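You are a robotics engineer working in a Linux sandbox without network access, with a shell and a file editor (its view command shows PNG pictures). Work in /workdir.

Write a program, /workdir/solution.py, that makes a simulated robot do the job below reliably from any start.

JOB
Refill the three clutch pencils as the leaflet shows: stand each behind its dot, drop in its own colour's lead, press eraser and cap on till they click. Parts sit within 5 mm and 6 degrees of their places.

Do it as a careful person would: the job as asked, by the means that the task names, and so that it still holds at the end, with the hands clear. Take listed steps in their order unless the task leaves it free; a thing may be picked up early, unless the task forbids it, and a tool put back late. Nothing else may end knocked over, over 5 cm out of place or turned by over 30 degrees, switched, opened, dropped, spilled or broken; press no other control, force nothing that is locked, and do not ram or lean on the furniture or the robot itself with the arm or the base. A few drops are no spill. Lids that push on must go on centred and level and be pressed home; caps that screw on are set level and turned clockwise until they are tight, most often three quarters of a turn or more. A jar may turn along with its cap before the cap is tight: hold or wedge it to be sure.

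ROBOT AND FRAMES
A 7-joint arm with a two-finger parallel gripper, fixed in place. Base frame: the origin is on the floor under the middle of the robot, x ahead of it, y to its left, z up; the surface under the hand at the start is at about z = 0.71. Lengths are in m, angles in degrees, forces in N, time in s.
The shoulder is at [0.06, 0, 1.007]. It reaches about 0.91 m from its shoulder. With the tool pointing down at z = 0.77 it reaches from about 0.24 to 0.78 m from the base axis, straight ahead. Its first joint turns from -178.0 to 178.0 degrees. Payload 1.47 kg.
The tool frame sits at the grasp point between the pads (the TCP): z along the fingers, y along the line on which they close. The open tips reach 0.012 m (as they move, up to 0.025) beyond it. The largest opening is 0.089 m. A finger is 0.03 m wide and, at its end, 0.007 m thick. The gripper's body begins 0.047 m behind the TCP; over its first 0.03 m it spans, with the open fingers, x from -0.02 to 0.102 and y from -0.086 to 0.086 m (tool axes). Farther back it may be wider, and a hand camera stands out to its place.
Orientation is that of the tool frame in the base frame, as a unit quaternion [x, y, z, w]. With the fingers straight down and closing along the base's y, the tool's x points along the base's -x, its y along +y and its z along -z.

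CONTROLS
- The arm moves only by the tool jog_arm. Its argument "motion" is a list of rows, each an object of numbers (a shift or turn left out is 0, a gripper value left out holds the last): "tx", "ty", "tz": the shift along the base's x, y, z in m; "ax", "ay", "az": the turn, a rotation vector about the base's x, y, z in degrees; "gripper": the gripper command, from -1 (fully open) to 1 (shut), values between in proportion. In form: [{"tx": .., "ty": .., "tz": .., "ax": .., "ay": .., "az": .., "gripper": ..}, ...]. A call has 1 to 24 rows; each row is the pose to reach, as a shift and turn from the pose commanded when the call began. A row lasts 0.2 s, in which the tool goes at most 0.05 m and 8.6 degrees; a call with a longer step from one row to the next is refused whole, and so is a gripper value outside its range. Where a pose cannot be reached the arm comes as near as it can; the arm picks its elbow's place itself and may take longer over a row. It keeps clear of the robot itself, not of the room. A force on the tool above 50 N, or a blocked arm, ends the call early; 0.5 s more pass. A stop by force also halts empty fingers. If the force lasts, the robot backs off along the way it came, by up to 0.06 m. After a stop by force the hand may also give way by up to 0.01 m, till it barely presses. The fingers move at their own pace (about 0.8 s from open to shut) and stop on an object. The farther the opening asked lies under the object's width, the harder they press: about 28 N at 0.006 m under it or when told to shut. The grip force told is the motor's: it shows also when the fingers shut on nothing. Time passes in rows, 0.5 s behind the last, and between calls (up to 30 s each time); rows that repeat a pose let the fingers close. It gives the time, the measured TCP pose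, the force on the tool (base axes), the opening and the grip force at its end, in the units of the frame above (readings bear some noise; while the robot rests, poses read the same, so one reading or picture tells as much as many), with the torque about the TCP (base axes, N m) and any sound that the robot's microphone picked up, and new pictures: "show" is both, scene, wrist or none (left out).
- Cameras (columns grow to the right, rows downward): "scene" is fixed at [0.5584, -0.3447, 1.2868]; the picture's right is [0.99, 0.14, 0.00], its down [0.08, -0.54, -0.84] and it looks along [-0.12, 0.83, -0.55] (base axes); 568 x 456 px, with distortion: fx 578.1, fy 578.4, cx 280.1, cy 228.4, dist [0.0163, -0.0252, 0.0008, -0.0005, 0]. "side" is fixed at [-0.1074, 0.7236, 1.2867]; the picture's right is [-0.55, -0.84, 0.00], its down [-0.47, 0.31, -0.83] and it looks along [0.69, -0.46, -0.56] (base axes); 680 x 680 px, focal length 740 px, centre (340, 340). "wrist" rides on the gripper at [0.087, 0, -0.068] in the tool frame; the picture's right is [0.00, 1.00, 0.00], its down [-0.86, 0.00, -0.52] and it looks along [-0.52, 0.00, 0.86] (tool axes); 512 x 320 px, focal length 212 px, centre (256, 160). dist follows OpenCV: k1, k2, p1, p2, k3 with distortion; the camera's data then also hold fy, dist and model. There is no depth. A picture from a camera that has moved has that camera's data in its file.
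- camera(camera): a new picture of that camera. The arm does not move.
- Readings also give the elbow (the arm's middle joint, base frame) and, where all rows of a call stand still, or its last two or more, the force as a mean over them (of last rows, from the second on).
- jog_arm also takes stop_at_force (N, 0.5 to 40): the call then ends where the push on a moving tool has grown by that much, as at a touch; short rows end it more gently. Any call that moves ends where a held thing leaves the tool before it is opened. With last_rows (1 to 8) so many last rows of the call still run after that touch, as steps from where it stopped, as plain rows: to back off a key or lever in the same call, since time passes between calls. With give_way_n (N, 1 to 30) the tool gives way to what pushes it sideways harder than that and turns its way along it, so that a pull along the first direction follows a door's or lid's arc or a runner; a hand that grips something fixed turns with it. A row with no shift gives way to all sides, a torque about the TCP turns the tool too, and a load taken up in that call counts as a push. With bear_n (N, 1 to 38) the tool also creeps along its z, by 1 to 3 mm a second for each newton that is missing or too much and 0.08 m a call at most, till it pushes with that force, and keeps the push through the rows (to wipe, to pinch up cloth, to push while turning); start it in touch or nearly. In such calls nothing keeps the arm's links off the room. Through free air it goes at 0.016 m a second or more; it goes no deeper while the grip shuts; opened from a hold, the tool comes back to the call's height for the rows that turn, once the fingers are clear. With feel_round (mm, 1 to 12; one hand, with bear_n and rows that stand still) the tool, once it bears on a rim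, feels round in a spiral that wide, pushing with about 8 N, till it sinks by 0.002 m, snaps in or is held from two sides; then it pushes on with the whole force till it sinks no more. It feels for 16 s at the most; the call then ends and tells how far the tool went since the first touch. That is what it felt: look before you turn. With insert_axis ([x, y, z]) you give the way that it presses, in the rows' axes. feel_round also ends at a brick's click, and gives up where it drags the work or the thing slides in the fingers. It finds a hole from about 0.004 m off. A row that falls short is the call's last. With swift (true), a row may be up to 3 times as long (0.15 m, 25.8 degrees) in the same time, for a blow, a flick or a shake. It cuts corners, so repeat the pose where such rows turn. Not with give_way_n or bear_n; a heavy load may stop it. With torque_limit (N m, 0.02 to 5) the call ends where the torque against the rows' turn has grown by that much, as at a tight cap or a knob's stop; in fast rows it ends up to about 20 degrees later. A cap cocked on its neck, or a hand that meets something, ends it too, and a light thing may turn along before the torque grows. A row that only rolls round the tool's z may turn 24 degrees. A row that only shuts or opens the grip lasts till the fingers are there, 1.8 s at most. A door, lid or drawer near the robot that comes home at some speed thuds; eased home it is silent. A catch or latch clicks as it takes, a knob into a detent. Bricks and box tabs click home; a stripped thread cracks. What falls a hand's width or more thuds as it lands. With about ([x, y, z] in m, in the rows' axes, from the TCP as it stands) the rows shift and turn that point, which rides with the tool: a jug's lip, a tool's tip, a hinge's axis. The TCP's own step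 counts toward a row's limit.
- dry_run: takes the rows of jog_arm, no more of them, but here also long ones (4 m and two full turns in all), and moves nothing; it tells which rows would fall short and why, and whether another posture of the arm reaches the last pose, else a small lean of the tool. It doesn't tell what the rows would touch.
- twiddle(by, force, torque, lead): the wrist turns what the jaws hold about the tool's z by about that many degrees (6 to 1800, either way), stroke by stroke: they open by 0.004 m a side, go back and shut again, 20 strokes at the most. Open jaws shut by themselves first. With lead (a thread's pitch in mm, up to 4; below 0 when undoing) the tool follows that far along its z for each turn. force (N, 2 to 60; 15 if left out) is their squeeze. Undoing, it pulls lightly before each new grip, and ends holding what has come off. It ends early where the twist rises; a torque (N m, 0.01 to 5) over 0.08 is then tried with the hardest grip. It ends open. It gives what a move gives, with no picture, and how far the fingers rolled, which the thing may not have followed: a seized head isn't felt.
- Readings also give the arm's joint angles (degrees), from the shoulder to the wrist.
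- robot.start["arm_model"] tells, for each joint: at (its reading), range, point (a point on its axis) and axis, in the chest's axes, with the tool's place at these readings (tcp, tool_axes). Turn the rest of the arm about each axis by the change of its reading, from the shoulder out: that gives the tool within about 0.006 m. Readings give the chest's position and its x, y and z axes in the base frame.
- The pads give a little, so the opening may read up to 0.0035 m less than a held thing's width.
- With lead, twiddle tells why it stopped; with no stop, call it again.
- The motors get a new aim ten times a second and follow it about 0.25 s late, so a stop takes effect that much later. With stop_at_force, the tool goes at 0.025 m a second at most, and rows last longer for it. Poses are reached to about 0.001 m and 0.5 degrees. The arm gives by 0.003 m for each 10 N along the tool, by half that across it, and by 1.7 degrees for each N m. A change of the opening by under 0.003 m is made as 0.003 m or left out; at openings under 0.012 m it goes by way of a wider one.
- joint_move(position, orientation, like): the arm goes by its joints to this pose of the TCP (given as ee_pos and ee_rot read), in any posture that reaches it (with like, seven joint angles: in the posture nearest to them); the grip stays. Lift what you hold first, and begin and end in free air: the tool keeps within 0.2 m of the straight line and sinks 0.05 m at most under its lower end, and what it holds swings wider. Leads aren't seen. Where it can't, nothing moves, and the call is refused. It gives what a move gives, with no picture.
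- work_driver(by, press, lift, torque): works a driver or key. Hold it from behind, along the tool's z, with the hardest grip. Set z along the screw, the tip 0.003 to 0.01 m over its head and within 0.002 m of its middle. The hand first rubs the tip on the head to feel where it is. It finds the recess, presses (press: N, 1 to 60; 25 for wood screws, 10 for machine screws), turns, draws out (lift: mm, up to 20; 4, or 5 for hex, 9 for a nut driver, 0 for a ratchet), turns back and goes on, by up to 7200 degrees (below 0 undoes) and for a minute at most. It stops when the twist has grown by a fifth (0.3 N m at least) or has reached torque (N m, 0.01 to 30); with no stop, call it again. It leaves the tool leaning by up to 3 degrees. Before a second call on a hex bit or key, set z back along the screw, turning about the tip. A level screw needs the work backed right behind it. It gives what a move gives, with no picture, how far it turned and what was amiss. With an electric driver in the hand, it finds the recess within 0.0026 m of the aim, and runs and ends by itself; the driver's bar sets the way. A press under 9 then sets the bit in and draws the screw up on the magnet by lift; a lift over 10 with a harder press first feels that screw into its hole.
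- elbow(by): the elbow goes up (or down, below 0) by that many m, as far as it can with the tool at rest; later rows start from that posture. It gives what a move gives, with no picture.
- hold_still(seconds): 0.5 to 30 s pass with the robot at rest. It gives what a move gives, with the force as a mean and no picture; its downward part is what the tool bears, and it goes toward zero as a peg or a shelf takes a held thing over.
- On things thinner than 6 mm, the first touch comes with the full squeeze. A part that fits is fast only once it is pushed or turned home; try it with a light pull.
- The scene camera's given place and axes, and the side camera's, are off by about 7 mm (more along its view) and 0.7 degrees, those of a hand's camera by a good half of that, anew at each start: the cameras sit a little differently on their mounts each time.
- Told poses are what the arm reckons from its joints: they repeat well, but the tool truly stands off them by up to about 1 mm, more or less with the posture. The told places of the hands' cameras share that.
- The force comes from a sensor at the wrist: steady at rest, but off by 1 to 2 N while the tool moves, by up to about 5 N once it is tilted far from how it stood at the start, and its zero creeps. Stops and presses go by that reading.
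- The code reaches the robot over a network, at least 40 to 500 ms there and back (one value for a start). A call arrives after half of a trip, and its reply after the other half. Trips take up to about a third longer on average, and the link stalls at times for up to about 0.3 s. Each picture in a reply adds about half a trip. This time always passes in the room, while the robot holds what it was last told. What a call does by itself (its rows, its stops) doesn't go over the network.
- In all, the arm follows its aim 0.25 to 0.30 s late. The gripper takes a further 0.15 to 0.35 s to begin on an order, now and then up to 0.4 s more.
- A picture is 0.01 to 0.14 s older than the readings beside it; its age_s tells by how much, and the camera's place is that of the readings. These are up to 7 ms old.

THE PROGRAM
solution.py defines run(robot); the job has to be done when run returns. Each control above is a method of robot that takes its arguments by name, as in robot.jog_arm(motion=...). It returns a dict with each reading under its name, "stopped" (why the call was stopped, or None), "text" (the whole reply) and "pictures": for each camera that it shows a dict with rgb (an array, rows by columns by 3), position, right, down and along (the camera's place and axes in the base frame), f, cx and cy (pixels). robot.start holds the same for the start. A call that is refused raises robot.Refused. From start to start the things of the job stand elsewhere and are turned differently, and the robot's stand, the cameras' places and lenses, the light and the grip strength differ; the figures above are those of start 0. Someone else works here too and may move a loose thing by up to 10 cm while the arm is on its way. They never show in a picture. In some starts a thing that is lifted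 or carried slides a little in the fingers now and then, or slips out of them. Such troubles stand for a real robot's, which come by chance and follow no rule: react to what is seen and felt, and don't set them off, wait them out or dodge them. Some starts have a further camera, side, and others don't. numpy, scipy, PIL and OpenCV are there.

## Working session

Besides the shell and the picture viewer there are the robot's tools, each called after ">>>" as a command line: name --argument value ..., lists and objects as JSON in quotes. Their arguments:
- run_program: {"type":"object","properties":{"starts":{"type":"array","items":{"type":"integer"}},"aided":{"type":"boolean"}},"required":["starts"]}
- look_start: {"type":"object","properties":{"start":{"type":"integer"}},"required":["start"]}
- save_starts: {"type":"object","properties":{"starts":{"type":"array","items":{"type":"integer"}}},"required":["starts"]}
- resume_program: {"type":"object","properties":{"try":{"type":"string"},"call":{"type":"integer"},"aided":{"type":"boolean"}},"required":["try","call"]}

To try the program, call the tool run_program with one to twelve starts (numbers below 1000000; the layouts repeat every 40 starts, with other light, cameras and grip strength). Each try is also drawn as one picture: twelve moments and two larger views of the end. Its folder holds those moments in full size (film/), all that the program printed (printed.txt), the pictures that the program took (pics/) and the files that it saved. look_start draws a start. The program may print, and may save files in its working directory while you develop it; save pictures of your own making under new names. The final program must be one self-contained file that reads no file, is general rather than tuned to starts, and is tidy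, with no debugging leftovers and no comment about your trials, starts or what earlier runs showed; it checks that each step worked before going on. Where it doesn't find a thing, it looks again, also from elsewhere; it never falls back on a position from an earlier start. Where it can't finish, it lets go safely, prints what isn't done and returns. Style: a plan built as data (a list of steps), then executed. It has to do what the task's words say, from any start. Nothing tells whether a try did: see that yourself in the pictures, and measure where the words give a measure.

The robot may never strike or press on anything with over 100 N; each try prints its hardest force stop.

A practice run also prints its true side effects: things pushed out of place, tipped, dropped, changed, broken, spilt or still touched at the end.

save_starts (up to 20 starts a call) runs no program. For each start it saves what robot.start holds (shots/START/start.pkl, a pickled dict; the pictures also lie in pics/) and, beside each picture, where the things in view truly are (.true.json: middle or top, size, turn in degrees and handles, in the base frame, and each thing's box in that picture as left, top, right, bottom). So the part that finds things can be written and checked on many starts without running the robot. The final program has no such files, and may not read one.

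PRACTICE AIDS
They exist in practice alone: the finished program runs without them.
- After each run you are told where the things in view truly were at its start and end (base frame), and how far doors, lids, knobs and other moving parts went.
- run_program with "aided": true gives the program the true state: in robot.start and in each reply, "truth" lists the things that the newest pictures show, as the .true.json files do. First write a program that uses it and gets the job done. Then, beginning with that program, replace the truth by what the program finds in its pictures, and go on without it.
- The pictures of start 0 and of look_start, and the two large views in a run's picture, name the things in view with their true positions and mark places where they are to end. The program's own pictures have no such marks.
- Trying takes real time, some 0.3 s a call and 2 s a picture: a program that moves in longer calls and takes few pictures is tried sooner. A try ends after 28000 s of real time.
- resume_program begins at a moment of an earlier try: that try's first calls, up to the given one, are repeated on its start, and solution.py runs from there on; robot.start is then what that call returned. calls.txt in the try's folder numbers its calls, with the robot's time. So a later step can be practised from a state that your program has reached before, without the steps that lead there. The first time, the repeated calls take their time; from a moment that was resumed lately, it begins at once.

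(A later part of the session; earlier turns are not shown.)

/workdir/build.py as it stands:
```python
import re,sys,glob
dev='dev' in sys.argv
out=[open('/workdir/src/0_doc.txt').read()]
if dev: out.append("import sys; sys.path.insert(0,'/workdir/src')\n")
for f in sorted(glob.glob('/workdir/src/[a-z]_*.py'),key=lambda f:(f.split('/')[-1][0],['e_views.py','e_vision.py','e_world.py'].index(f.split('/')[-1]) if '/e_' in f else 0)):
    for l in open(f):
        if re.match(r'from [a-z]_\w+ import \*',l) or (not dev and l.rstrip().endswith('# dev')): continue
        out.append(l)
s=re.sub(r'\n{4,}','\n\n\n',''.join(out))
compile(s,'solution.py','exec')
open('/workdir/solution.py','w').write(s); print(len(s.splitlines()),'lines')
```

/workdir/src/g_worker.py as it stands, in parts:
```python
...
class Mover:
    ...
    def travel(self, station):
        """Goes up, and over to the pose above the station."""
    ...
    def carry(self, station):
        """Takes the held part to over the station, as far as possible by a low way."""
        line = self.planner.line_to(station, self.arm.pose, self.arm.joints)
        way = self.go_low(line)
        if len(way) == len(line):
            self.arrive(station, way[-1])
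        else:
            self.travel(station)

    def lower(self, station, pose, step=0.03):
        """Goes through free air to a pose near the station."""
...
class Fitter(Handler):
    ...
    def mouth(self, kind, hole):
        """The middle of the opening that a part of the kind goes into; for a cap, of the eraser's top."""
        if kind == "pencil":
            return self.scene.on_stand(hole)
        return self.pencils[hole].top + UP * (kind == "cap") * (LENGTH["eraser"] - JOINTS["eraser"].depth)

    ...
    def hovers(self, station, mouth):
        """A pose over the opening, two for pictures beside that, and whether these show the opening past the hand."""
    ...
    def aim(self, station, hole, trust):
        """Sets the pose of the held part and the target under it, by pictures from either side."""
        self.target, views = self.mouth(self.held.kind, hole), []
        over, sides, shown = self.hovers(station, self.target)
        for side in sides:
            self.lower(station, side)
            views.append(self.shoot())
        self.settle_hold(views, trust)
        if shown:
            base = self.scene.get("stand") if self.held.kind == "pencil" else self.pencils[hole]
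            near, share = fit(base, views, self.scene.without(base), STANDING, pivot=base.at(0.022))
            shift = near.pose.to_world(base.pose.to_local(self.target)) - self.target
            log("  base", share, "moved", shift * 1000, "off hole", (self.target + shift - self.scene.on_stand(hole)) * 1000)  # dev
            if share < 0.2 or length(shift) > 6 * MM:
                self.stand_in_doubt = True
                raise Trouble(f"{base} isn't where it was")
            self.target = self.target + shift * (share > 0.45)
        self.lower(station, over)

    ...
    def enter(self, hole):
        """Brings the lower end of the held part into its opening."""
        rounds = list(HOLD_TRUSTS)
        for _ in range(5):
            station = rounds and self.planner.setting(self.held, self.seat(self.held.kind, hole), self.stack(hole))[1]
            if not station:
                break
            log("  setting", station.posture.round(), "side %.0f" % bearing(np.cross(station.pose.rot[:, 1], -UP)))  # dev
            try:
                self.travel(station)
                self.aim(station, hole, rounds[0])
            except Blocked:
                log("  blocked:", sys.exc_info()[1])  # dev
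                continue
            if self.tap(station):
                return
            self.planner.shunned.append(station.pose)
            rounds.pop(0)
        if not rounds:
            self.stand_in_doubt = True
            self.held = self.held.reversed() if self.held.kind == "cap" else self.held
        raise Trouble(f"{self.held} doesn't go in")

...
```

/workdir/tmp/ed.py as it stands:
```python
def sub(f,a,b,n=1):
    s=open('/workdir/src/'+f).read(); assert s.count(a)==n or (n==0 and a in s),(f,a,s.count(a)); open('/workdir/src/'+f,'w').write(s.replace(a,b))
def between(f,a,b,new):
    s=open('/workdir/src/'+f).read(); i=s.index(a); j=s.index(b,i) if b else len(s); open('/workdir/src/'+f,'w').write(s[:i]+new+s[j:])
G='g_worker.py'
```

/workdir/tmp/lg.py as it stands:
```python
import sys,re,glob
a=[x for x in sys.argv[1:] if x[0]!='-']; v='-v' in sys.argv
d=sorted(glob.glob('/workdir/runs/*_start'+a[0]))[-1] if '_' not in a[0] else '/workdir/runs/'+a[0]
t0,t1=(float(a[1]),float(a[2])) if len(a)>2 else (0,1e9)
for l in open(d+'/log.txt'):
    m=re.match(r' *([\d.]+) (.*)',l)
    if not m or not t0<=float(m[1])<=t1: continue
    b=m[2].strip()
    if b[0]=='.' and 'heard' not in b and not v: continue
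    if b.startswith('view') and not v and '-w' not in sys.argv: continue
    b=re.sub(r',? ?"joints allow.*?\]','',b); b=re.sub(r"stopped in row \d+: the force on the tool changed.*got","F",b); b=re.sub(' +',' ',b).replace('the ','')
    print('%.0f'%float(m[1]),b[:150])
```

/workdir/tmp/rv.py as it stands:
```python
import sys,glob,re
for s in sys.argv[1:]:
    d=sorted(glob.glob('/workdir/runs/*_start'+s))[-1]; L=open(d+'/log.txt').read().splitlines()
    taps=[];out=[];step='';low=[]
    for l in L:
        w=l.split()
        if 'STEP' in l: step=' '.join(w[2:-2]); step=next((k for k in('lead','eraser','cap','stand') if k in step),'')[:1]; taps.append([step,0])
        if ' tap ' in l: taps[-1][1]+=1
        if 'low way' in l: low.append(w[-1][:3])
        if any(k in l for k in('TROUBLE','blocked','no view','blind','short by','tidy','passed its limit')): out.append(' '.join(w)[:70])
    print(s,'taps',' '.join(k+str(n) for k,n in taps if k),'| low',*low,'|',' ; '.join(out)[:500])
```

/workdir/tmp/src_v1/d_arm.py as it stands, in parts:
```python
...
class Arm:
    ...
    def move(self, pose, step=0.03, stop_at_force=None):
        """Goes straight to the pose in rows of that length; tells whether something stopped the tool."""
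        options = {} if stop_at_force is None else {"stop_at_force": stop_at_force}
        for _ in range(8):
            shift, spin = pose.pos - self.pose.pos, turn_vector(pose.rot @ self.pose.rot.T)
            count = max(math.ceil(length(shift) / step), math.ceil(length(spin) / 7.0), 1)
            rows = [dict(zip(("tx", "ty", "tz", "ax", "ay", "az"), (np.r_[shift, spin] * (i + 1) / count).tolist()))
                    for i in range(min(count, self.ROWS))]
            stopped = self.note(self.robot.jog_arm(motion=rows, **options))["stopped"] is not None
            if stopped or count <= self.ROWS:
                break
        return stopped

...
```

>>> run_program --starts '[153,152,120,121]'

```text
start 153: the program ran to its end; ended at 1251 s after 565 calls; force stops 0; side effects: none; picture: runs/028_start153/film.png
truly, at the start (base frame, m): pencil stand middle [0.481, 0.453, 0.738], turned -135.0 degrees; clutch pencil middle [0.354, 0.559, 0.738], turned 119.0 degrees; colour lead middle [0.689, 0.301, 0.769], turned -45.0 degrees; clutch pencil middle [0.396, 0.582, 0.738], turned 119.0 degrees; colour lead middle [0.626, 0.364, 0.769], turned -45.0 degrees; clutch pencil middle [0.311, 0.536, 0.738], turned 119.0 degrees; colour lead middle [0.657, 0.333, 0.769], turned -45.0 degrees; push cap middle [0.619, 0.23, 0.735], turned -45.0 degrees; eraser plug middle [0.732, 0.302, 0.718], turned -24.0 degrees; push cap middle [0.587, 0.262, 0.735], turned -45.0 degrees; eraser plug middle [0.653, 0.207, 0.714], turned -168.0 degrees; push cap middle [0.555, 0.294, 0.735], turned -45.0 degrees; refill rack middle [0.622, 0.297, 0.735], turned -45.0 degrees
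truly, at the end (base frame, m): pencil stand middle [0.481, 0.453, 0.738], turned -135.0 degrees; clutch pencil middle [0.519, 0.484, 0.785], turned 150.0 degrees; colour lead middle [0.519, 0.484, 0.781], turned -119.0 degrees; clutch pencil middle [0.486, 0.447, 0.785], turned -56.0 degrees; colour lead middle [0.486, 0.448, 0.781], turned -43.0 degrees; clutch pencil middle [0.45, 0.414, 0.785], turned 135.0 degrees; colour lead middle [0.451, 0.413, 0.781], turned -45.0 degrees; push cap middle [0.52, 0.484, 0.848], turned -45.0 degrees; eraser plug middle [0.45, 0.413, 0.85], turned 155.0 degrees; push cap middle [0.486, 0.448, 0.848], turned -45.0 degrees; eraser plug middle [0.486, 0.448, 0.85], turned 151.0 degrees; push cap middle [0.45, 0.413, 0.848], turned -45.0 degrees; pencil leaflet middle [0.658, 0.599, 0.843], turned -53.0 degrees; pencil rest middle [0.352, 0.562, 0.723], turned -61.0 degrees; refill rack middle [0.622, 0.296, 0.735], turned -45.0 degrees; top grey drawer middle [0.411, 0.538, 0.549], slid to 0.0 (shut 0.0, open 0.4)
truly, parts that move: top grey drawer slides from 0 (shut) to 400 (open) mm: 0 at the start, 0 to 0 on the way, 0 at the end
All three pencils are refilled.

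start 152: the program ran to its end; ended at 1217 s after 577 calls; force stops 0; side effects: none; picture: runs/028_start152/film.png
truly, at the start (base frame, m): pencil stand middle [0.458, 0.387, 0.738], turned 25.0 degrees; clutch pencil middle [0.295, 0.463, 0.738], turned 139.0 degrees; colour lead middle [0.689, 0.23, 0.769], turned -45.0 degrees; clutch pencil middle [0.327, 0.499, 0.738], turned 139.0 degrees; colour lead middle [0.626, 0.294, 0.769], turned -45.0 degrees; clutch pencil middle [0.264, 0.426, 0.738], turned 139.0 degrees; colour lead middle [0.658, 0.262, 0.769], turned -45.0 degrees; eraser plug middle [0.625, 0.108, 0.714], turned -142.0 degrees; push cap middle [0.619, 0.159, 0.735], turned -45.0 degrees; eraser plug middle [0.633, 0.359, 0.714], turned 109.0 degrees; push cap middle [0.587, 0.191, 0.735], turned -45.0 degrees; eraser plug middle [0.654, 0.195, 0.723], turned -45.0 degrees; push cap middle [0.555, 0.223, 0.735], turned -45.0 degrees; pencil rest middle [0.293, 0.465, 0.723], turned -41.0 degrees; eraser middle [0.297, 0.693, 0.716], turned -30.0 degrees
truly, at the end (base frame, m): pencil stand middle [0.458, 0.387, 0.738], turned 25.0 degrees; clutch pencil middle [0.411, 0.372, 0.785], turned 107.0 degrees; colour lead middle [0.411, 0.371, 0.781], turned -118.0 degrees; clutch pencil middle [0.456, 0.393, 0.785], turned 121.0 degrees; colour lead middle [0.456, 0.392, 0.781], turned -47.0 degrees; clutch pencil middle [0.501, 0.414, 0.785], turned 121.0 degrees; colour lead middle [0.501, 0.414, 0.782], turned -43.0 degrees; eraser plug middle [0.456, 0.392, 0.85], turned 96.0 degrees; push cap middle [0.411, 0.371, 0.848], turned -90.0 degrees; eraser plug middle [0.501, 0.413, 0.85], turned -26.0 degrees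; push cap middle [0.456, 0.392, 0.848], turned -90.0 degrees; eraser plug middle [0.411, 0.371, 0.85], turned 47.0 degrees; push cap middle [0.501, 0.413, 0.849], turned -104.0 degrees; pencil rest middle [0.293, 0.465, 0.723], turned -41.0 degrees; pencil leaflet middle [0.638, 0.567, 0.843], turned -42.0 degrees; refill rack middle [0.622, 0.227, 0.735], turned -45.0 degrees
truly, parts that move: top grey drawer slides from 0 (shut) to 400 (open) mm: 0 at the start, 0 to 0 on the way, 0 at the end
press an eraser into the right pencil: the fingers missed the eraser
All three pencils are refilled.

start 120: the program ran to its end; ended at 1076 s after 530 calls; force stops 0; side effects: none; picture: runs/028_start120/film.png
truly, at the start (base frame, m): pencil stand middle [0.458, 0.353, 0.738], turned -62.0 degrees; clutch pencil middle [0.324, 0.514, 0.738], turned 129.0 degrees; colour lead middle [0.72, 0.212, 0.769], turned -42.0 degrees; clutch pencil middle [0.362, 0.544, 0.738], turned 129.0 degrees; colour lead middle [0.653, 0.272, 0.769], turned -42.0 degrees; clutch pencil middle [0.287, 0.484, 0.738], turned 129.0 degrees; colour lead middle [0.686, 0.242, 0.769], turned -42.0 degrees; eraser plug middle [0.653, 0.311, 0.714], turned 43.0 degrees; push cap middle [0.653, 0.137, 0.735], turned -42.0 degrees; eraser plug middle [0.653, 0.204, 0.723], turned -42.0 degrees; push cap middle [0.619, 0.15, 0.728], turned -143.0 degrees; eraser plug middle [0.611, 0.352, 0.714], turned -18.0 degrees; push cap middle [0.571, 0.203, 0.728], turned -147.0 degrees; refill rack middle [0.653, 0.204, 0.735], turned -42.0 degrees
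truly, at the end (base frame, m): pencil stand middle [0.458, 0.353, 0.738], turned -62.0 degrees; clutch pencil middle [0.439, 0.4, 0.785], turned 119.0 degrees; colour lead middle [0.439, 0.4, 0.781], turned -110.0 degrees; clutch pencil middle [0.462, 0.358, 0.785], turned 106.0 degrees; colour lead middle [0.463, 0.357, 0.781], turned -49.0 degrees; clutch pencil middle [0.488, 0.311, 0.785], turned -30.0 degrees; colour lead middle [0.487, 0.311, 0.782], turned -50.0 degrees; eraser plug middle [0.463, 0.357, 0.85], turned 132.0 degrees; push cap middle [0.44, 0.4, 0.848], turned -43.0 degrees; eraser plug middle [0.44, 0.4, 0.85], turned -30.0 degrees; push cap middle [0.463, 0.357, 0.848], turned 118.0 degrees; eraser plug middle [0.487, 0.312, 0.85], turned 131.0 degrees; push cap middle [0.487, 0.312, 0.849], turned -61.0 degrees; pencil rest middle [0.322, 0.516, 0.723], turned -51.0 degrees; pencil leaflet middle [0.621, 0.573, 0.843], turned -54.0 degrees; refill rack middle [0.653, 0.204, 0.735], turned -42.0 degrees
truly, parts that move: top grey drawer slides from 0 (shut) to 400 (open) mm: 0 at the start, 0 to 0 on the way, 0 at the end
All three pencils are refilled.

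start 121: the program ran to its end; ended at 1241 s after 557 calls; force stops 0; side effects: none; picture: runs/028_start121/film.png
truly, at the start (base frame, m): pencil stand middle [0.372, 0.359, 0.738], turned -24.0 degrees; clutch pencil middle [0.147, 0.472, 0.738], turned 144.0 degrees; colour lead middle [0.583, 0.195, 0.769], turned -45.0 degrees; clutch pencil middle [0.175, 0.511, 0.738], turned 144.0 degrees; colour lead middle [0.52, 0.258, 0.769], turned -45.0 degrees; clutch pencil middle [0.118, 0.434, 0.738], turned 144.0 degrees; colour lead middle [0.551, 0.226, 0.769], turned -45.0 degrees; eraser plug middle [0.484, 0.223, 0.723], turned -45.0 degrees; push cap middle [0.513, 0.124, 0.735], turned -45.0 degrees; eraser plug middle [0.491, 0.28, 0.714], turned 120.0 degrees; push cap middle [0.494, 0.158, 0.728], turned 20.0 degrees; eraser plug middle [0.616, 0.177, 0.714], turned -32.0 degrees; push cap middle [0.449, 0.188, 0.735], turned -45.0 degrees; pencil leaflet middle [0.551, 0.489, 0.843], turned -56.0 degrees; refill rack middle [0.516, 0.191, 0.735], turned -45.0 degrees; pencil rest middle [0.144, 0.474, 0.723], turned -36.0 degrees
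truly, at the end (base frame, m): pencil stand middle [0.372, 0.359, 0.738], turned -24.0 degrees; clutch pencil middle [0.329, 0.385, 0.785], turned 91.0 degrees; colour lead middle [0.329, 0.384, 0.781], turned -119.0 degrees; clutch pencil middle [0.374, 0.366, 0.785], turned 89.0 degrees; colour lead middle [0.375, 0.365, 0.781], turned -45.0 degrees; clutch pencil middle [0.421, 0.343, 0.785], turned -60.0 degrees; colour lead middle [0.421, 0.345, 0.782], turned -44.0 degrees; eraser plug middle [0.329, 0.384, 0.85], turned 15.0 degrees; push cap middle [0.329, 0.384, 0.848], turned -148.0 degrees; push cap middle [0.374, 0.365, 0.848], turned 90.0 degrees; push cap middle [0.42, 0.344, 0.849], turned -165.0 degrees; pencil leaflet middle [0.551, 0.489, 0.843], turned -56.0 degrees; refill rack middle [0.516, 0.191, 0.735], turned -45.0 degrees; pencil rest middle [0.144, 0.474, 0.723], turned -36.0 degrees; top grey drawer middle [0.305, 0.432, 0.549], slid to 0.0 (shut 0.0, open 0.4); television middle [0.593, 0.717, 1.012], turned -45.0 degrees
truly, parts that move: top grey drawer slides from 0 (shut) to 400 (open) mm: 0 at the start, 0 to 0 on the way, 0 at the end; remote volume down button slides from 0 (shut) to 2 (open) mm: -0 at the start, -0 to -0 on the way, -0 at the end; remote volume up button slides from 0 (shut) to 2 (open) mm: -0 at the start, -0 to -0 on the way, -0 at the end; battery cover slides from 0 (shut) to 56 (open) mm: 0 at the start, 0 to 0 on the way, 0 at the end
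All three pencils are refilled.
```

```bash
cd /workdir && python3 tmp/rv.py 153 152 120 121; python3 tmp/lg.py 152 -w | grep -B14 -A10 "fingers missed" | cut -c1-150; grep -h "low way" runs/028_start1{20,53}/log.txt | awk '{printf "%s/%s@%s ", $4,$5,$6}'
```

```text
153 taps s1 s1 s1 l1 l1 l1 e3 e1 e1 c1 c1 c1 | low 45. 45. 65. 65. 65. 65. 25. 90. 25. 90. 25. 65. 65. 45. 45. | 798.8 blocked: the hand has no room over the opening
152 taps s1 s1 s1 l1 l1 l1 e3 e1 e0 e1 c1 c1 c1 | low 45. 45. 45. 65. 65. 65. 25. 90. 25. 25. 25. [] 65. 65. 45. | 879.3 TROUBLE the fingers missed the eraser ; 948.5 blocked: the hand has no room over the opening
120 taps s1 s1 s1 l1 l1 l1 e3 e1 e3 c7 c1 c1 | low 65. 65. 45. 65. 65. 65. 65. 65. 25. 65. 25. 45. 45. 90. | 
121 taps s1 s1 s1 l1 l1 l1 e1 e1 e1 c1 c1 c1 | low 65. 65. 65. 65. 65. 65. 25. 45. [] 65. 65. 65. 25. 45. 45. | 838.0 blocked: the hand has no room over the opening
815 gripped eraser 16.10 [-0.4 0.3 -0.4]
815 park at [495.2 303.3 739.6]
815 low way 17 17 25.45
825 ! 390 {'stopped in row 10': "force on tool changed by as much as was asked; commanded pose now lies on row's line, as far along as tool got"} STOP
839 view 63 shoot_from call 397
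852 view 64 shoot_from call 402
852 examine eraser 0.79 [498.2 301. 715. ] yaw -117 z 0.00 rw 0.00
852 grasp eraser ('fitting', 'lean -64', 22, array([ 69., 3., -38., 131., 33., 28., -58.]))
867 view 65 last_look call 408
867 last look 0.79 [ 0.1 -0.1 -0. ] -1.18
874 ! 412 {'stopped in row 8': "force on tool changed by as much as was asked; commanded pose now lies on row's line, as far along as tool got"} STOP 
874 touch True -0.10 [ 0.1 -0. -0.2]
876 ! 413 {'stopped in row 1': 'held thing left tool; commanded pose is now measured one', 'stopped': 'stopped in row 1: held thing left tool; command
878 gripped eraser 0.00 [0.6 0.1 2. ]
879 TROUBLE fingers missed eraser
883 STEP press an eraser into right pencil cpu 29
883 search eraser None 0
887 view 66 shoot_from call 420
894 view 67 shoot_from call 422
896 view 68 shoot_from call 424
896 loose eraser None 0.78 [504. 304. 715.] z0 0.35 [658. 259. 725.] z0 0.46 [ 407. -209. 714.] z0 0.36 [691. 230. 725.] z-0 0.35 [1021. 216. 718.] z-
906 view 69 shoot_from call 427
919 view 70 shoot_from call 432
919 examine eraser 0.80 [503.8 303.6 715.1] yaw -120 z 0.00 rw 0.00
919 grasp eraser ('fitting', 'lean -60', 22, array([ 57., 3., -25., 133., 40., 23., -62.]))
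6/6@65.18 6/6@65.18 5/5@45.18 3/3@65.18 3/10@65.18 6/6@65.18 30/30@65.18 19/19@65.18 6/6@25.18 51/51@65.18 1/1@25.18 9/9@45.18 11/11@45.18 1/1@90.18 5/5@45.27 6/6@45.27 8/8@65.27 5/5@65.27 3/13@65.27 9/9@65.27 17/17@25.27 21/21@90.27 21/21@25.27 19/21@90.27 35/35@25.27 27/27@65.27 9/9@65.27 13/13@45.27 6/6@45.27 
```

```bash
cd /workdir/tmp && cat > e3.py <<'E'
from ed import *
sub(G,'''        """Sets the pose of the held part and the target under it, by pictures from either side."""
        self.target, views = self.mouth(self.held.kind, hole), []
        over, sides, shown = self.hovers(station, self.target)
''','''        """Goes over the opening; sets the pose of the held part and the target under it by pictures from either side."""
        self.target, views = self.mouth(self.held.kind, hole), []
        over, sides, shown = self.hovers(station, self.target)
        self.travel(station)
''')
sub(G,'''                self.travel(station)
                self.aim(station, hole, rounds[0])
''','''                self.aim(station, hole, rounds[0])
''')
sub(G,'''        for _ in range(5):
            station = rounds and''','''        for _ in range(8):
            station = rounds and''')
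E
python3 e3.py; cd .. && python3 build.py dev
```

```text
1958 lines
```

>>> run_program --starts '[122,123,124,125,126,131,132,133,134,135,136]'

```text
start 122: the program ran to its end; ended at 1375 s after 646 calls; force stops 0; side effects: none; picture: runs/029_start122/film.png
truly, at the start (base frame, m): pencil stand middle [0.522, 0.452, 0.738], turned 16.0 degrees; clutch pencil middle [0.32, 0.542, 0.738], turned 117.0 degrees; colour lead middle [0.731, 0.269, 0.769], turned -45.0 degrees; clutch pencil middle [0.362, 0.564, 0.738], turned 117.0 degrees; colour lead middle [0.667, 0.332, 0.769], turned -45.0 degrees; clutch pencil middle [0.277, 0.52, 0.738], turned 117.0 degrees; colour lead middle [0.699, 0.3, 0.769], turned -45.0 degrees; eraser plug middle [0.644, 0.363, 0.714], turned -82.0 degrees; push cap middle [0.682, 0.198, 0.728], turned -133.0 degrees; eraser plug middle [0.489, 0.276, 0.714], turned 15.0 degrees; push cap middle [0.628, 0.229, 0.735], turned -45.0 degrees; eraser plug middle [0.736, 0.221, 0.714], turned -46.0 degrees; push cap middle [0.596, 0.261, 0.735], turned -45.0 degrees; refill rack middle [0.663, 0.265, 0.735], turned -45.0 degrees
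truly, at the end (base frame, m): pencil stand middle [0.523, 0.452, 0.738], turned 16.0 degrees; clutch pencil middle [0.472, 0.445, 0.785], turned 150.0 degrees; colour lead middle [0.473, 0.445, 0.781], turned -117.0 degrees; clutch pencil middle [0.522, 0.457, 0.785], turned -59.0 degrees; colour lead middle [0.521, 0.458, 0.781], turned -45.0 degrees; clutch pencil middle [0.569, 0.471, 0.785], turned -74.0 degrees; colour lead middle [0.57, 0.473, 0.781], turned -45.0 degrees; eraser plug middle [0.521, 0.458, 0.85], turned 119.0 degrees; push cap middle [0.473, 0.445, 0.848], turned 135.0 degrees; eraser plug middle [0.569, 0.472, 0.85], turned -83.0 degrees; push cap middle [0.521, 0.458, 0.848], turned -45.0 degrees; push cap middle [0.569, 0.472, 0.848], turned -44.0 degrees; pencil leaflet middle [0.672, 0.61, 0.843], turned -47.0 degrees; pencil rest middle [0.318, 0.545, 0.723], turned -63.0 degrees; refill rack middle [0.663, 0.265, 0.735], turned -45.0 degrees; television middle [0.734, 0.788, 1.012], turned -45.0 degrees
truly, parts that move: top grey drawer slides from 0 (shut) to 400 (open) mm: 0 at the start, 0 to 0 on the way, 0 at the end; remote volume down button slides from 0 (shut) to 2 (open) mm: -0 at the start, -0 to -0 on the way, -0 at the end; remote volume up button slides from 0 (shut) to 2 (open) mm: -0 at the start, -0 to -0 on the way, -0 at the end; remote power button slides from 0 (shut) to 2 (open) mm: -0 at the start, -0 to -0 on the way, -0 at the end
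press an eraser into the left pencil: the eraser slipped out of the fingers
All three pencils are refilled.

start 123: the program ran to its end; ended at 1623 s after 773 calls; force stops 0; side effects: none; picture: runs/029_start123/film.png
truly, at the start (base frame, m): pencil stand middle [0.504, 0.227, 0.738], turned 4.0 degrees; clutch pencil middle [0.359, 0.37, 0.738], turned 120.0 degrees; colour lead middle [0.721, 0.09, 0.769], turned -40.0 degrees; clutch pencil middle [0.4, 0.394, 0.738], turned 120.0 degrees; colour lead middle [0.653, 0.148, 0.769], turned -40.0 degrees; clutch pencil middle [0.317, 0.346, 0.738], turned 120.0 degrees; colour lead middle [0.687, 0.119, 0.769], turned -40.0 degrees; eraser plug middle [0.62, 0.11, 0.723], turned -40.0 degrees; push cap middle [0.656, 0.014, 0.735], turned -40.0 degrees; eraser plug middle [0.655, 0.081, 0.723], turned -40.0 degrees; push cap middle [0.622, 0.043, 0.735], turned -40.0 degrees; eraser plug middle [0.653, 0.242, 0.714], turned 22.0 degrees; push cap middle [0.598, 0.077, 0.728], turned 18.0 degrees; refill rack middle [0.655, 0.081, 0.735], turned -40.0 degrees
truly, at the end (base frame, m): pencil stand middle [0.504, 0.227, 0.738], turned 4.0 degrees; clutch pencil middle [0.455, 0.23, 0.785], turned 90.0 degrees; colour lead middle [0.454, 0.23, 0.781], turned -12.0 degrees; clutch pencil middle [0.504, 0.233, 0.785], turned 75.0 degrees; colour lead middle [0.504, 0.232, 0.781], turned -42.0 degrees; clutch pencil middle [0.554, 0.236, 0.785], turned 90.0 degrees; colour lead middle [0.553, 0.236, 0.781], turned -49.0 degrees; eraser plug middle [0.504, 0.232, 0.85], turned 6.0 degrees; push cap middle [0.455, 0.229, 0.848], turned -10.0 degrees; eraser plug middle [0.455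, 0.229, 0.85], turned 5.0 degrees; push cap middle [0.504, 0.232, 0.848], turned -99.0 degrees; eraser plug middle [0.622, 0.324, 0.714], turned 107.0 degrees; push cap middle [0.598, 0.076, 0.728], turned 23.0 degrees; refill rack middle [0.654, 0.081, 0.735], turned -40.0 degrees; pencil rest middle [0.357, 0.373, 0.723], turned -60.0 degrees; pencil leaflet middle [0.638, 0.472, 0.843], turned -50.0 degrees
truly, parts that move: top grey drawer slides from 0 (shut) to 400 (open) mm: 0 at the start, 0 to 0 on the way, 0 at the end; remote power button slides from 0 (shut) to 2 (open) mm: -0 at the start, -0 to -0 on the way, -0 at the end; remote volume down button slides from 0 (shut) to 2 (open) mm: -0 at the start, -0 to -0 on the way, -0 at the end; remote channel button slides from 0 (shut) to 2 (open) mm: -0 at the start, -0 to -0 on the way, -0 at the end; remote volume up button slides from 0 (shut) to 2 (open) mm: -0 at the start, -0 to -0 on the way, -0 at the end; desk lamp switch slides from 0 (shut) to 2 (open) mm: -0 at the start, -0 to -0 on the way, -0 at the end; battery cover slides from 0 (shut) to 56 (open) mm: 0 at the start, 0 to 0 on the way, 0 at the end
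press an eraser into the right pencil: the fingers came down on something beside the eraser
press an eraser into the right pencil: no further eraser is to be seen where the fingers can take it
Not done: press an eraser into the right pencil; press the cap onto the right pencil

start 124: the program ran to its end; ended at 1126 s after 542 calls; force stops 0; side effects: none; picture: runs/029_start124/film.png
truly, at the start (base frame, m): pencil stand middle [0.376, 0.282, 0.738], turned 167.0 degrees; clutch pencil middle [0.165, 0.478, 0.738], turned 161.0 degrees; colour lead middle [0.619, 0.159, 0.769], turned -45.0 degrees; clutch pencil middle [0.18, 0.523, 0.738], turned 161.0 degrees; colour lead middle [0.555, 0.223, 0.769], turned -45.0 degrees; clutch pencil middle [0.149, 0.433, 0.738], turned 161.0 degrees; colour lead middle [0.587, 0.191, 0.769], turned -45.0 degrees; eraser plug middle [0.681, 0.161, 0.714], turned -37.0 degrees; push cap middle [0.548, 0.088, 0.735], turned -45.0 degrees; eraser plug middle [0.552, 0.156, 0.723], turned -45.0 degrees; push cap middle [0.516, 0.12, 0.735], turned -45.0 degrees; eraser plug middle [0.613, 0.214, 0.714], turned -140.0 degrees; push cap middle [0.47, 0.147, 0.728], turned 152.0 degrees; pencil rest middle [0.162, 0.479, 0.723], turned -19.0 degrees; eraser middle [0.226, 0.622, 0.716], turned -30.0 degrees; remote volume up button middle [0.119, 0.764, 0.729], slid to -0.0 (shut 0.0, open 0.002)
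truly, at the end (base frame, m): pencil stand middle [0.376, 0.282, 0.738], turned 167.0 degrees; clutch pencil middle [0.424, 0.264, 0.785], turned -1.0 degrees; colour lead middle [0.424, 0.265, 0.781], turned 7.0 degrees; clutch pencil middle [0.375, 0.276, 0.785], turned 0.0 degrees; colour lead middle [0.374, 0.276, 0.781], turned -29.0 degrees; clutch pencil middle [0.326, 0.287, 0.785], turned 78.0 degrees; colour lead middle [0.326, 0.286, 0.781], turned 28.0 degrees; eraser plug middle [0.326, 0.287, 0.85], turned 58.0 degrees; push cap middle [0.423, 0.264, 0.848], turned -31.0 degrees; eraser plug middle [0.374, 0.276, 0.85], turned 15.0 degrees; push cap middle [0.374, 0.276, 0.848], turned 15.0 degrees; push cap middle [0.326, 0.287, 0.848], turned 45.0 degrees; refill rack middle [0.552, 0.156, 0.735], turned -45.0 degrees; pencil leaflet middle [0.558, 0.482, 0.843], turned -38.0 degrees; pencil rest middle [0.162, 0.479, 0.723], turned -19.0 degrees; top grey drawer middle [0.34, 0.397, 0.549], slid to 0.0 (shut 0.0, open 0.4)
truly, parts that move: remote volume up button slides from 0 (shut) to 2 (open) mm: -0 at the start, -0 to -0 on the way, -0 at the end; top grey drawer slides from 0 (shut) to 400 (open) mm: 0 at the start, 0 to 0 on the way, 0 at the end; remote volume down button slides from 0 (shut) to 2 (open) mm: -0 at the start, -0 to -0 on the way, -0 at the end
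press the cap onto the right pencil: the green cap slipped out of the fingers
All three pencils are refilled.

start 125: the program ran to its end; ended at 1683 s after 748 calls; force stops 1, the hardest at 50 N; side effects: clutch blue eraser on the floor; picture: runs/029_start125/film.png
truly, at the start (base frame, m): pencil stand middle [0.49, 0.387, 0.738], turned 72.0 degrees; clutch pencil middle [0.262, 0.577, 0.738], turned 149.0 degrees; colour lead middle [0.725, 0.265, 0.769], turned -45.0 degrees; clutch pencil middle [0.287, 0.618, 0.738], turned 149.0 degrees; colour lead middle [0.661, 0.329, 0.769], turned -45.0 degrees; clutch pencil middle [0.237, 0.536, 0.738], turned 149.0 degrees; colour lead middle [0.693, 0.297, 0.769], turned -45.0 degrees; eraser plug middle [0.626, 0.294, 0.723], turned -45.0 degrees; push cap middle [0.654, 0.195, 0.735], turned -45.0 degrees; eraser plug middle [0.607, 0.362, 0.714], turned -126.0 degrees; push cap middle [0.622, 0.227, 0.735], turned -45.0 degrees; eraser plug middle [0.707, 0.33, 0.714], turned 27.0 degrees; push cap middle [0.59, 0.258, 0.735], turned -45.0 degrees; refill rack middle [0.658, 0.262, 0.735], turned -45.0 degrees; pencil leaflet middle [0.627, 0.617, 0.843], turned -56.0 degrees
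truly, at the end (base frame, m): pencil stand middle [0.49, 0.387, 0.738], turned 72.0 degrees; clutch pencil middle [0.468, 0.341, 0.785], turned -74.0 degrees; colour lead middle [0.468, 0.342, 0.781], turned -120.0 degrees; clutch pencil middle [0.484, 0.39, 0.785], turned 120.0 degrees; colour lead middle [0.485, 0.389, 0.781], turned -44.0 degrees; clutch pencil middle [0.499, 0.437, 0.785], turned 134.0 degrees; colour lead middle [0.5, 0.436, 0.781], turned -45.0 degrees; eraser plug middle [0.485, 0.389, 0.85], turned 0.0 degrees; push cap middle [0.468, 0.342, 0.848], turned -45.0 degrees; eraser plug middle [0.38, -0.16, 0.004], turned -46.0 degrees; push cap middle [0.485, 0.389, 0.848], turned -45.0 degrees; eraser plug middle [0.468, 0.342, 0.85], turned 25.0 degrees; push cap middle [0.59, 0.258, 0.735], turned -45.0 degrees; refill rack middle [0.658, 0.262, 0.735], turned -45.0 degrees; pencil leaflet middle [0.627, 0.617, 0.843], turned -56.0 degrees; pencil rest middle [0.259, 0.578, 0.723], turned -31.0 degrees
truly, parts that move: top grey drawer slides from 0 (shut) to 400 (open) mm: 0 at the start, 0 to 0 on the way, 0 at the end; remote volume down button slides from 0 (shut) to 2 (open) mm: -0 at the start, -0 to -0 on the way, -0 at the end; remote volume up button slides from 0 (shut) to 2 (open) mm: -0 at the start, -0 to -0 on the way, -0 at the end
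the eraser slipped out of the fingers
press an eraser into the left pencil: the eraser isn't on the pencil
press an eraser into the left pencil: the eraser slipped out of the fingers
press an eraser into the left pencil: the eraser slipped out of the fingers
press an eraser into the right pencil: no further eraser is to be seen where the fingers can take it
Not done: press an eraser into the right pencil; press the cap onto the right pencil

start 126: the program ran to its end; ended at 1149 s after 504 calls; force stops 0; side effects: none; picture: runs/029_start126/film.png
truly, at the start (base frame, m): pencil stand middle [0.538, 0.361, 0.738], turned -68.0 degrees; clutch pencil middle [0.332, 0.537, 0.738], turned 134.0 degrees; colour lead middle [0.759, 0.247, 0.769], turned -45.0 degrees; clutch pencil middle [0.366, 0.57, 0.738], turned 134.0 degrees; colour lead middle [0.696, 0.311, 0.769], turned -45.0 degrees; clutch pencil middle [0.298, 0.503, 0.738], turned 134.0 degrees; colour lead middle [0.728, 0.279, 0.769], turned -45.0 degrees; eraser plug middle [0.835, 0.257, 0.714], turned 81.0 degrees; push cap middle [0.688, 0.176, 0.735], turned -45.0 degrees; eraser plug middle [0.728, 0.147, 0.714], turned 37.0 degrees; push cap middle [0.676, 0.204, 0.728], turned -170.0 degrees; eraser plug middle [0.661, 0.139, 0.714], turned 172.0 degrees; push cap middle [0.625, 0.24, 0.735], turned -45.0 degrees; pencil rest middle [0.33, 0.539, 0.723], turned -46.0 degrees; eraser middle [0.368, 0.693, 0.716], turned -30.0 degrees; remote power button middle [0.205, 0.834, 0.729], slid to -0.0 (shut 0.0, open 0.002)
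truly, at the end (base frame, m): pencil stand middle [0.538, 0.361, 0.738], turned -68.0 degrees; clutch pencil middle [0.524, 0.41, 0.785], turned 134.0 degrees; colour lead middle [0.526, 0.409, 0.782], turned -32.0 degrees; clutch pencil middle [0.543, 0.364, 0.785], turned 120.0 degrees; colour lead middle [0.544, 0.363, 0.781], turned -43.0 degrees; clutch pencil middle [0.562, 0.316, 0.785], turned -90.0 degrees; colour lead middle [0.562, 0.316, 0.782], turned -45.0 degrees; eraser plug middle [0.525, 0.409, 0.85], turned 132.0 degrees; push cap middle [0.525, 0.409, 0.849], turned -45.0 degrees; eraser plug middle [0.562, 0.317, 0.85], turned 152.0 degrees; push cap middle [0.543, 0.363, 0.848], turned 165.0 degrees; eraser plug middle [0.543, 0.363, 0.85], turned 131.0 degrees; push cap middle [0.562, 0.317, 0.849], turned -58.0 degrees; refill rack middle [0.692, 0.243, 0.735], turned -45.0 degrees; pencil leaflet middle [0.712, 0.545, 0.843], turned -52.0 degrees; pencil rest middle [0.33, 0.539, 0.723], turned -46.0 degrees
truly, parts that move: remote power button slides from 0 (shut) to 2 (open) mm: -0 at the start, -0 to -0 on the way, -0 at the end; top grey drawer slides from 0 (shut) to 400 (open) mm: 0 at the start, 0 to 0 on the way, 0 at the end; remote volume down button slides from 0 (shut) to 2 (open) mm: -0 at the start, -0 to -0 on the way, -0 at the end
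All three pencils are refilled.

start 131: the program ran to its end; ended at 1460 s after 585 calls; force stops 0; side effects: none; picture: runs/029_start131/film.png
truly, at the start (base frame, m): pencil stand middle [0.422, 0.247, 0.738], turned -60.0 degrees; clutch pencil middle [0.238, 0.444, 0.738], turned 134.0 degrees; colour lead middle [0.686, 0.107, 0.769], turned -46.0 degrees; clutch pencil middle [0.272, 0.478, 0.738], turned 134.0 degrees; colour lead middle [0.623, 0.171, 0.769], turned -46.0 degrees; clutch pencil middle [0.203, 0.411, 0.738], turned 134.0 degrees; colour lead middle [0.654, 0.139, 0.769], turned -46.0 degrees; eraser plug middle [0.559, 0.203, 0.714], turned -77.0 degrees; push cap middle [0.615, 0.037, 0.735], turned -46.0 degrees; eraser plug middle [0.469, 0.124, 0.714], turned 111.0 degrees; push cap middle [0.583, 0.069, 0.735], turned -46.0 degrees; eraser plug middle [0.51, 0.141, 0.714], turned 119.0 degrees; push cap middle [0.552, 0.101, 0.735], turned -46.0 degrees; pencil leaflet middle [0.66, 0.409, 0.843], turned -43.0 degrees; pencil rest middle [0.236, 0.447, 0.723], turned -46.0 degrees; television middle [0.663, 0.646, 1.012], turned -45.0 degrees
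truly, at the end (base frame, m): pencil stand middle [0.422, 0.247, 0.738], turned -60.0 degrees; clutch pencil middle [0.402, 0.295, 0.785], turned 76.0 degrees; colour lead middle [0.401, 0.294, 0.781], turned -37.0 degrees; clutch pencil middle [0.428, 0.251, 0.785], turned 0.0 degrees; colour lead middle [0.427, 0.25, 0.781], turned -62.0 degrees; clutch pencil middle [0.452, 0.207, 0.785], turned 0.0 degrees; colour lead middle [0.452, 0.207, 0.781], turned -14.0 degrees; eraser plug middle [0.452, 0.207, 0.85], turned 57.0 degrees; push cap middle [0.402, 0.294, 0.848], turned -179.0 degrees; eraser plug middle [0.402, 0.294, 0.85], turned 24.0 degrees; push cap middle [0.427, 0.251, 0.848], turned 15.0 degrees; eraser plug middle [0.427, 0.251, 0.85], turned -8.0 degrees; push cap middle [0.452, 0.207, 0.848], turned -17.0 degrees; refill rack middle [0.618, 0.104, 0.735], turned -45.0 degrees; pencil leaflet middle [0.66, 0.409, 0.843], turned -43.0 degrees; pencil rest middle [0.236, 0.447, 0.723], turned -46.0 degrees
truly, parts that move: top grey drawer slides from 0 (shut) to 400 (open) mm: 0 at the start, 0 to 0 on the way, 0 at the end; remote volume down button slides from 0 (shut) to 2 (open) mm: -0 at the start, -0 to -0 on the way, -0 at the end
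All three pencils are refilled.

start 132: the program ran to its end; ended at 1216 s after 561 calls; force stops 0; side effects: none; picture: runs/029_start132/film.png
truly, at the start (base frame, m): pencil stand middle [0.331, 0.397, 0.738], turned -35.0 degrees; clutch pencil middle [0.143, 0.519, 0.738], turned 146.0 degrees; colour lead middle [0.548, 0.23, 0.769], turned -45.0 degrees; clutch pencil middle [0.17, 0.559, 0.738], turned 146.0 degrees; colour lead middle [0.484, 0.294, 0.769], turned -45.0 degrees; clutch pencil middle [0.116, 0.479, 0.738], turned 146.0 degrees; colour lead middle [0.516, 0.262, 0.769], turned -45.0 degrees; eraser plug middle [0.548, 0.28, 0.714], turned -58.0 degrees; push cap middle [0.477, 0.159, 0.735], turned -45.0 degrees; eraser plug middle [0.411, 0.271, 0.714], turned 57.0 degrees; push cap middle [0.457, 0.176, 0.728], turned -48.0 degrees; eraser plug middle [0.52, 0.075, 0.714], turned -88.0 degrees; push cap middle [0.414, 0.223, 0.735], turned -45.0 degrees; pencil rest middle [0.14, 0.52, 0.723], turned -34.0 degrees; pencil leaflet middle [0.521, 0.53, 0.843], turned -48.0 degrees; refill rack middle [0.481, 0.226, 0.735], turned -45.0 degrees
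truly, at the end (base frame, m): pencil stand middle [0.331, 0.397, 0.738], turned -35.0 degrees; clutch pencil middle [0.294, 0.432, 0.785], turned 104.0 degrees; colour lead middle [0.294, 0.431, 0.781], turned -118.0 degrees; clutch pencil middle [0.335, 0.403, 0.785], turned 106.0 degrees; colour lead middle [0.335, 0.402, 0.781], turned -166.0 degrees; clutch pencil middle [0.377, 0.373, 0.785], turned -15.0 degrees; colour lead middle [0.377, 0.374, 0.781], turned -60.0 degrees; eraser plug middle [0.377, 0.374, 0.85], turned -69.0 degrees; push cap middle [0.294, 0.431, 0.848], turned -149.0 degrees; eraser plug middle [0.294, 0.431, 0.85], turned 114.0 degrees; push cap middle [0.335, 0.402, 0.848], turned 150.0 degrees; eraser plug middle [0.335, 0.402, 0.85], turned 95.0 degrees; push cap middle [0.377, 0.374, 0.848], turned 150.0 degrees; pencil leaflet middle [0.521, 0.53, 0.843], turned -48.0 degrees; refill rack middle [0.481, 0.227, 0.735], turned -45.0 degrees; pencil rest middle [0.14, 0.52, 0.723], turned -34.0 degrees
truly, parts that move: top grey drawer slides from 0 (shut) to 400 (open) mm: 0 at the start, 0 to 0 on the way, 0 at the end; remote volume down button slides from 0 (shut) to 2 (open) mm: -0 at the start, -0 to -0 on the way, -0 at the end; battery cover slides from 0 (shut) to 56 (open) mm: 0 at the start, 0 to 0 on the way, 0 at the end; remote volume up button slides from 0 (shut) to 2 (open) mm: -0 at the start, -0 to -0 on the way, -0 at the end
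All three pencils are refilled.

start 133: the program ran to its end; ended at 1087 s after 466 calls; force stops 0; side effects: none; picture: runs/029_start133/film.png
truly, at the start (base frame, m): pencil stand middle [0.384, 0.432, 0.738], turned -38.0 degrees; clutch pencil middle [0.201, 0.537, 0.738], turned 134.0 degrees; colour lead middle [0.583, 0.265, 0.769], turned -45.0 degrees; clutch pencil middle [0.236, 0.57, 0.738], turned 134.0 degrees; colour lead middle [0.52, 0.329, 0.769], turned -45.0 degrees; clutch pencil middle [0.166, 0.504, 0.738], turned 134.0 degrees; colour lead middle [0.551, 0.297, 0.769], turned -45.0 degrees; eraser plug middle [0.535, 0.135, 0.714], turned -64.0 degrees; push cap middle [0.513, 0.195, 0.735], turned -45.0 degrees; eraser plug middle [0.376, 0.295, 0.714], turned 138.0 degrees; push cap middle [0.481, 0.226, 0.735], turned -45.0 degrees; eraser plug middle [0.507, 0.152, 0.714], turned -64.0 degrees; push cap middle [0.451, 0.274, 0.728], turned -48.0 degrees; refill rack middle [0.516, 0.262, 0.735], turned -45.0 degrees; pencil leaflet middle [0.521, 0.602, 0.843], turned -36.0 degrees
truly, at the end (base frame, m): pencil stand middle [0.384, 0.432, 0.738], turned -38.0 degrees; clutch pencil middle [0.347, 0.468, 0.785], turned 120.0 degrees; colour lead middle [0.348, 0.467, 0.781], turned -119.0 degrees; clutch pencil middle [0.387, 0.438, 0.785], turned 121.0 degrees; colour lead middle [0.387, 0.437, 0.781], turned -42.0 degrees; clutch pencil middle [0.428, 0.406, 0.785], turned -15.0 degrees; colour lead middle [0.427, 0.406, 0.782], turned -46.0 degrees; eraser plug middle [0.347, 0.467, 0.85], turned -169.0 degrees; push cap middle [0.347, 0.467, 0.848], turned -120.0 degrees; eraser plug middle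 [0.427, 0.406, 0.85], turned -74.0 degrees; push cap middle [0.388, 0.437, 0.848], turned -149.0 degrees; eraser plug middle [0.388, 0.437, 0.85], turned 3.0 degrees; push cap middle [0.427, 0.406, 0.849], turned -60.0 degrees; pencil leaflet middle [0.521, 0.602, 0.843], turned -36.0 degrees; refill rack middle [0.516, 0.262, 0.735], turned -45.0 degrees; pencil rest middle [0.199, 0.539, 0.723], turned -46.0 degrees
truly, parts that move: top grey drawer slides from 0 (shut) to 400 (open) mm: 0 at the start, 0 to 0 on the way, 0 at the end
All three pencils are refilled.

start 134: the program ran to its end; ended at 1007 s after 481 calls; force stops 0; side effects: none; picture: runs/029_start134/film.png
truly, at the start (base frame, m): pencil stand middle [0.411, 0.433, 0.738], turned 79.0 degrees; clutch pencil middle [0.193, 0.552, 0.738], turned 133.0 degrees; colour lead middle [0.619, 0.301, 0.769], turned -45.0 degrees; clutch pencil middle [0.228, 0.585, 0.738], turned 133.0 degrees; colour lead middle [0.555, 0.364, 0.769], turned -45.0 degrees; clutch pencil middle [0.158, 0.52, 0.738], turned 133.0 degrees; colour lead middle [0.587, 0.333, 0.769], turned -45.0 degrees; eraser plug middle [0.52, 0.329, 0.723], turned -45.0 degrees; push cap middle [0.548, 0.23, 0.735], turned -45.0 degrees; eraser plug middle [0.484, 0.248, 0.714], turned -146.0 degrees; push cap middle [0.516, 0.262, 0.735], turned -45.0 degrees; eraser plug middle [0.518, 0.398, 0.714], turned -130.0 degrees; push cap middle [0.484, 0.294, 0.735], turned -45.0 degrees; pencil rest middle [0.191, 0.554, 0.723], turned -47.0 degrees
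truly, at the end (base frame, m): pencil stand middle [0.411, 0.433, 0.738], turned 79.0 degrees; clutch pencil middle [0.397, 0.384, 0.785], turned -31.0 degrees; colour lead middle [0.397, 0.385, 0.781], turned -119.0 degrees; clutch pencil middle [0.405, 0.434, 0.785], turned 122.0 degrees; colour lead middle [0.405, 0.433, 0.781], turned -42.0 degrees; clutch pencil middle [0.414, 0.483, 0.785], turned 135.0 degrees; colour lead middle [0.415, 0.483, 0.781], turned -66.0 degrees; eraser plug middle [0.415, 0.483, 0.85], turned 0.0 degrees; push cap middle [0.396, 0.385, 0.848], turned -104.0 degrees; eraser plug middle [0.396, 0.385, 0.85], turned 12.0 degrees; push cap middle [0.405, 0.433, 0.848], turned -103.0 degrees; eraser plug middle [0.405, 0.433, 0.85], turned 132.0 degrees; push cap middle [0.415, 0.483, 0.848], turned -45.0 degrees; refill rack middle [0.551, 0.297, 0.735], turned -45.0 degrees; pencil leaflet middle [0.62, 0.597, 0.843], turned -47.0 degrees; pencil rest middle [0.191, 0.554, 0.723], turned -47.0 degrees
truly, parts that move: remote volume down button slides from 0 (shut) to 2 (open) mm: -0 at the start, -0 to -0 on the way, -0 at the end; top grey drawer slides from 0 (shut) to 400 (open) mm: 0 at the start, 0 to 0 on the way, 0 at the end
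All three pencils are refilled.

start 135: the program ran to its end; ended at 1539 s after 656 calls; force stops 0; side effects: none; picture: runs/029_start135/film.png
truly, at the start (base frame, m): pencil stand middle [0.516, 0.439, 0.738], turned 35.0 degrees; clutch pencil middle [0.326, 0.548, 0.738], turned 119.0 degrees; colour lead middle [0.76, 0.23, 0.769], turned -45.0 degrees; clutch pencil middle [0.368, 0.572, 0.738], turned 119.0 degrees; colour lead middle [0.696, 0.294, 0.769], turned -45.0 degrees; clutch pencil middle [0.284, 0.525, 0.738], turned 119.0 degrees; colour lead middle [0.728, 0.262, 0.769], turned -45.0 degrees; eraser plug middle [0.738, 0.295, 0.714], turned -126.0 degrees; push cap middle [0.689, 0.159, 0.735], turned -45.0 degrees; eraser plug middle [0.62, 0.385, 0.714], turned -74.0 degrees; push cap middle [0.654, 0.168, 0.728], turned -135.0 degrees; eraser plug middle [0.768, 0.15, 0.714], turned -136.0 degrees; push cap middle [0.626, 0.223, 0.735], turned -45.0 degrees; refill rack middle [0.693, 0.227, 0.735], turned -45.0 degrees; pencil rest middle [0.324, 0.551, 0.723], turned -61.0 degrees; pencil leaflet middle [0.753, 0.546, 0.843], turned -48.0 degrees
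truly, at the end (base frame, m): pencil stand middle [0.516, 0.439, 0.738], turned 35.0 degrees; clutch pencil middle [0.472, 0.416, 0.785], turned 120.0 degrees; colour lead middle [0.473, 0.415, 0.781], turned -30.0 degrees; clutch pencil middle [0.513, 0.444, 0.785], turned -62.0 degrees; colour lead middle [0.512, 0.445, 0.781], turned -48.0 degrees; clutch pencil middle [0.554, 0.472, 0.785], turned -60.0 degrees; colour lead middle [0.553, 0.473, 0.781], turned -41.0 degrees; eraser plug middle [0.473, 0.415, 0.85], turned 107.0 degrees; push cap middle [0.473, 0.415, 0.848], turned -45.0 degrees; eraser plug middle [0.553, 0.473, 0.85], turned -131.0 degrees; push cap middle [0.512, 0.445, 0.848], turned 135.0 degrees; eraser plug middle [0.512, 0.445, 0.85], turned 107.0 degrees; push cap middle [0.553, 0.473, 0.848], turned -45.0 degrees; pencil leaflet middle [0.753, 0.546, 0.843], turned -48.0 degrees; pencil rest middle [0.324, 0.551, 0.723], turned -61.0 degrees; refill rack middle [0.693, 0.227, 0.735], turned -45.0 degrees
truly, parts that move: top grey drawer slides from 0 (shut) to 400 (open) mm: 0 at the start, 0 to 0 on the way, 0 at the end; remote volume down button slides from 0 (shut) to 2 (open) mm: -0 at the start, -0 to -0 on the way, -0 at the end; remote power button slides from 0 (shut) to 2 (open) mm: -0 at the start, -0 to -0 on the way, -0 at the end; remote channel button slides from 0 (shut) to 2 (open) mm: -0 at the start, -0 to -0 on the way, -0 at the end
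press an eraser into the right pencil: the eraser isn't where it was
All three pencils are refilled.

start 136: the program ran to its end; ended at 1122 s after 549 calls; force stops 0; side effects: none; picture: runs/029_start136/film.png
truly, at the start (base frame, m): pencil stand middle [0.571, 0.317, 0.738], turned -112.0 degrees; clutch pencil middle [0.344, 0.461, 0.738], turned 128.0 degrees; colour lead middle [0.76, 0.159, 0.769], turned -45.0 degrees; clutch pencil middle [0.382, 0.491, 0.738], turned 128.0 degrees; colour lead middle [0.696, 0.223, 0.769], turned -45.0 degrees; clutch pencil middle [0.306, 0.431, 0.738], turned 128.0 degrees; colour lead middle [0.728, 0.191, 0.769], turned -45.0 degrees; eraser plug middle [0.602, 0.127, 0.714], turned 177.0 degrees; push cap middle [0.689, 0.089, 0.735], turned -45.0 degrees; eraser plug middle [0.721, 0.246, 0.714], turned -63.0 degrees; push cap middle [0.658, 0.12, 0.735], turned -45.0 degrees; eraser plug middle [0.725, 0.124, 0.723], turned -45.0 degrees; push cap middle [0.626, 0.152, 0.735], turned -45.0 degrees; refill rack middle [0.693, 0.156, 0.735], turned -45.0 degrees
truly, at the end (base frame, m): pencil stand middle [0.571, 0.317, 0.738], turned -112.0 degrees; clutch pencil middle [0.595, 0.362, 0.785], turned 135.0 degrees; colour lead middle [0.595, 0.361, 0.781], turned -122.0 degrees; clutch pencil middle [0.576, 0.315, 0.785], turned 121.0 degrees; colour lead middle [0.577, 0.314, 0.781], turned -45.0 degrees; clutch pencil middle [0.558, 0.268, 0.785], turned -46.0 degrees; colour lead middle [0.558, 0.268, 0.781], turned -51.0 degrees; eraser plug middle [0.558, 0.268, 0.85], turned -155.0 degrees; push cap middle [0.595, 0.361, 0.848], turned -45.0 degrees; eraser plug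 middle [0.595, 0.361, 0.85], turned 122.0 degrees; push cap middle [0.577, 0.314, 0.848], turned -45.0 degrees; eraser plug middle [0.577, 0.314, 0.85], turned -119.0 degrees; push cap middle [0.558, 0.268, 0.848], turned -45.0 degrees; refill rack middle [0.693, 0.156, 0.735], turned -45.0 degrees; pencil leaflet middle [0.694, 0.547, 0.843], turned -46.0 degrees; pencil rest middle [0.342, 0.463, 0.723], turned -52.0 degrees
truly, parts that move: top grey drawer slides from 0 (shut) to 400 (open) mm: 0 at the start, 0 to 0 on the way, 0 at the end; remote volume down button slides from 0 (shut) to 2 (open) mm: -0 at the start, -0 to -0 on the way, -0 at the end; remote volume up button slides from 0 (shut) to 2 (open) mm: -0 at the start, -0 to -0 on the way, -0 at the end; battery cover slides from 0 (shut) to 56 (open) mm: 0 at the start, 0 to 0 on the way, 0 at the end; remote channel button slides from 0 (shut) to 2 (open) mm: -0 at the start, -0 to -0 on the way, -0 at the end; remote power button slides from 0 (shut) to 2 (open) mm: -0 at the start, -0 to -0 on the way, -0 at the end
All three pencils are refilled.
```

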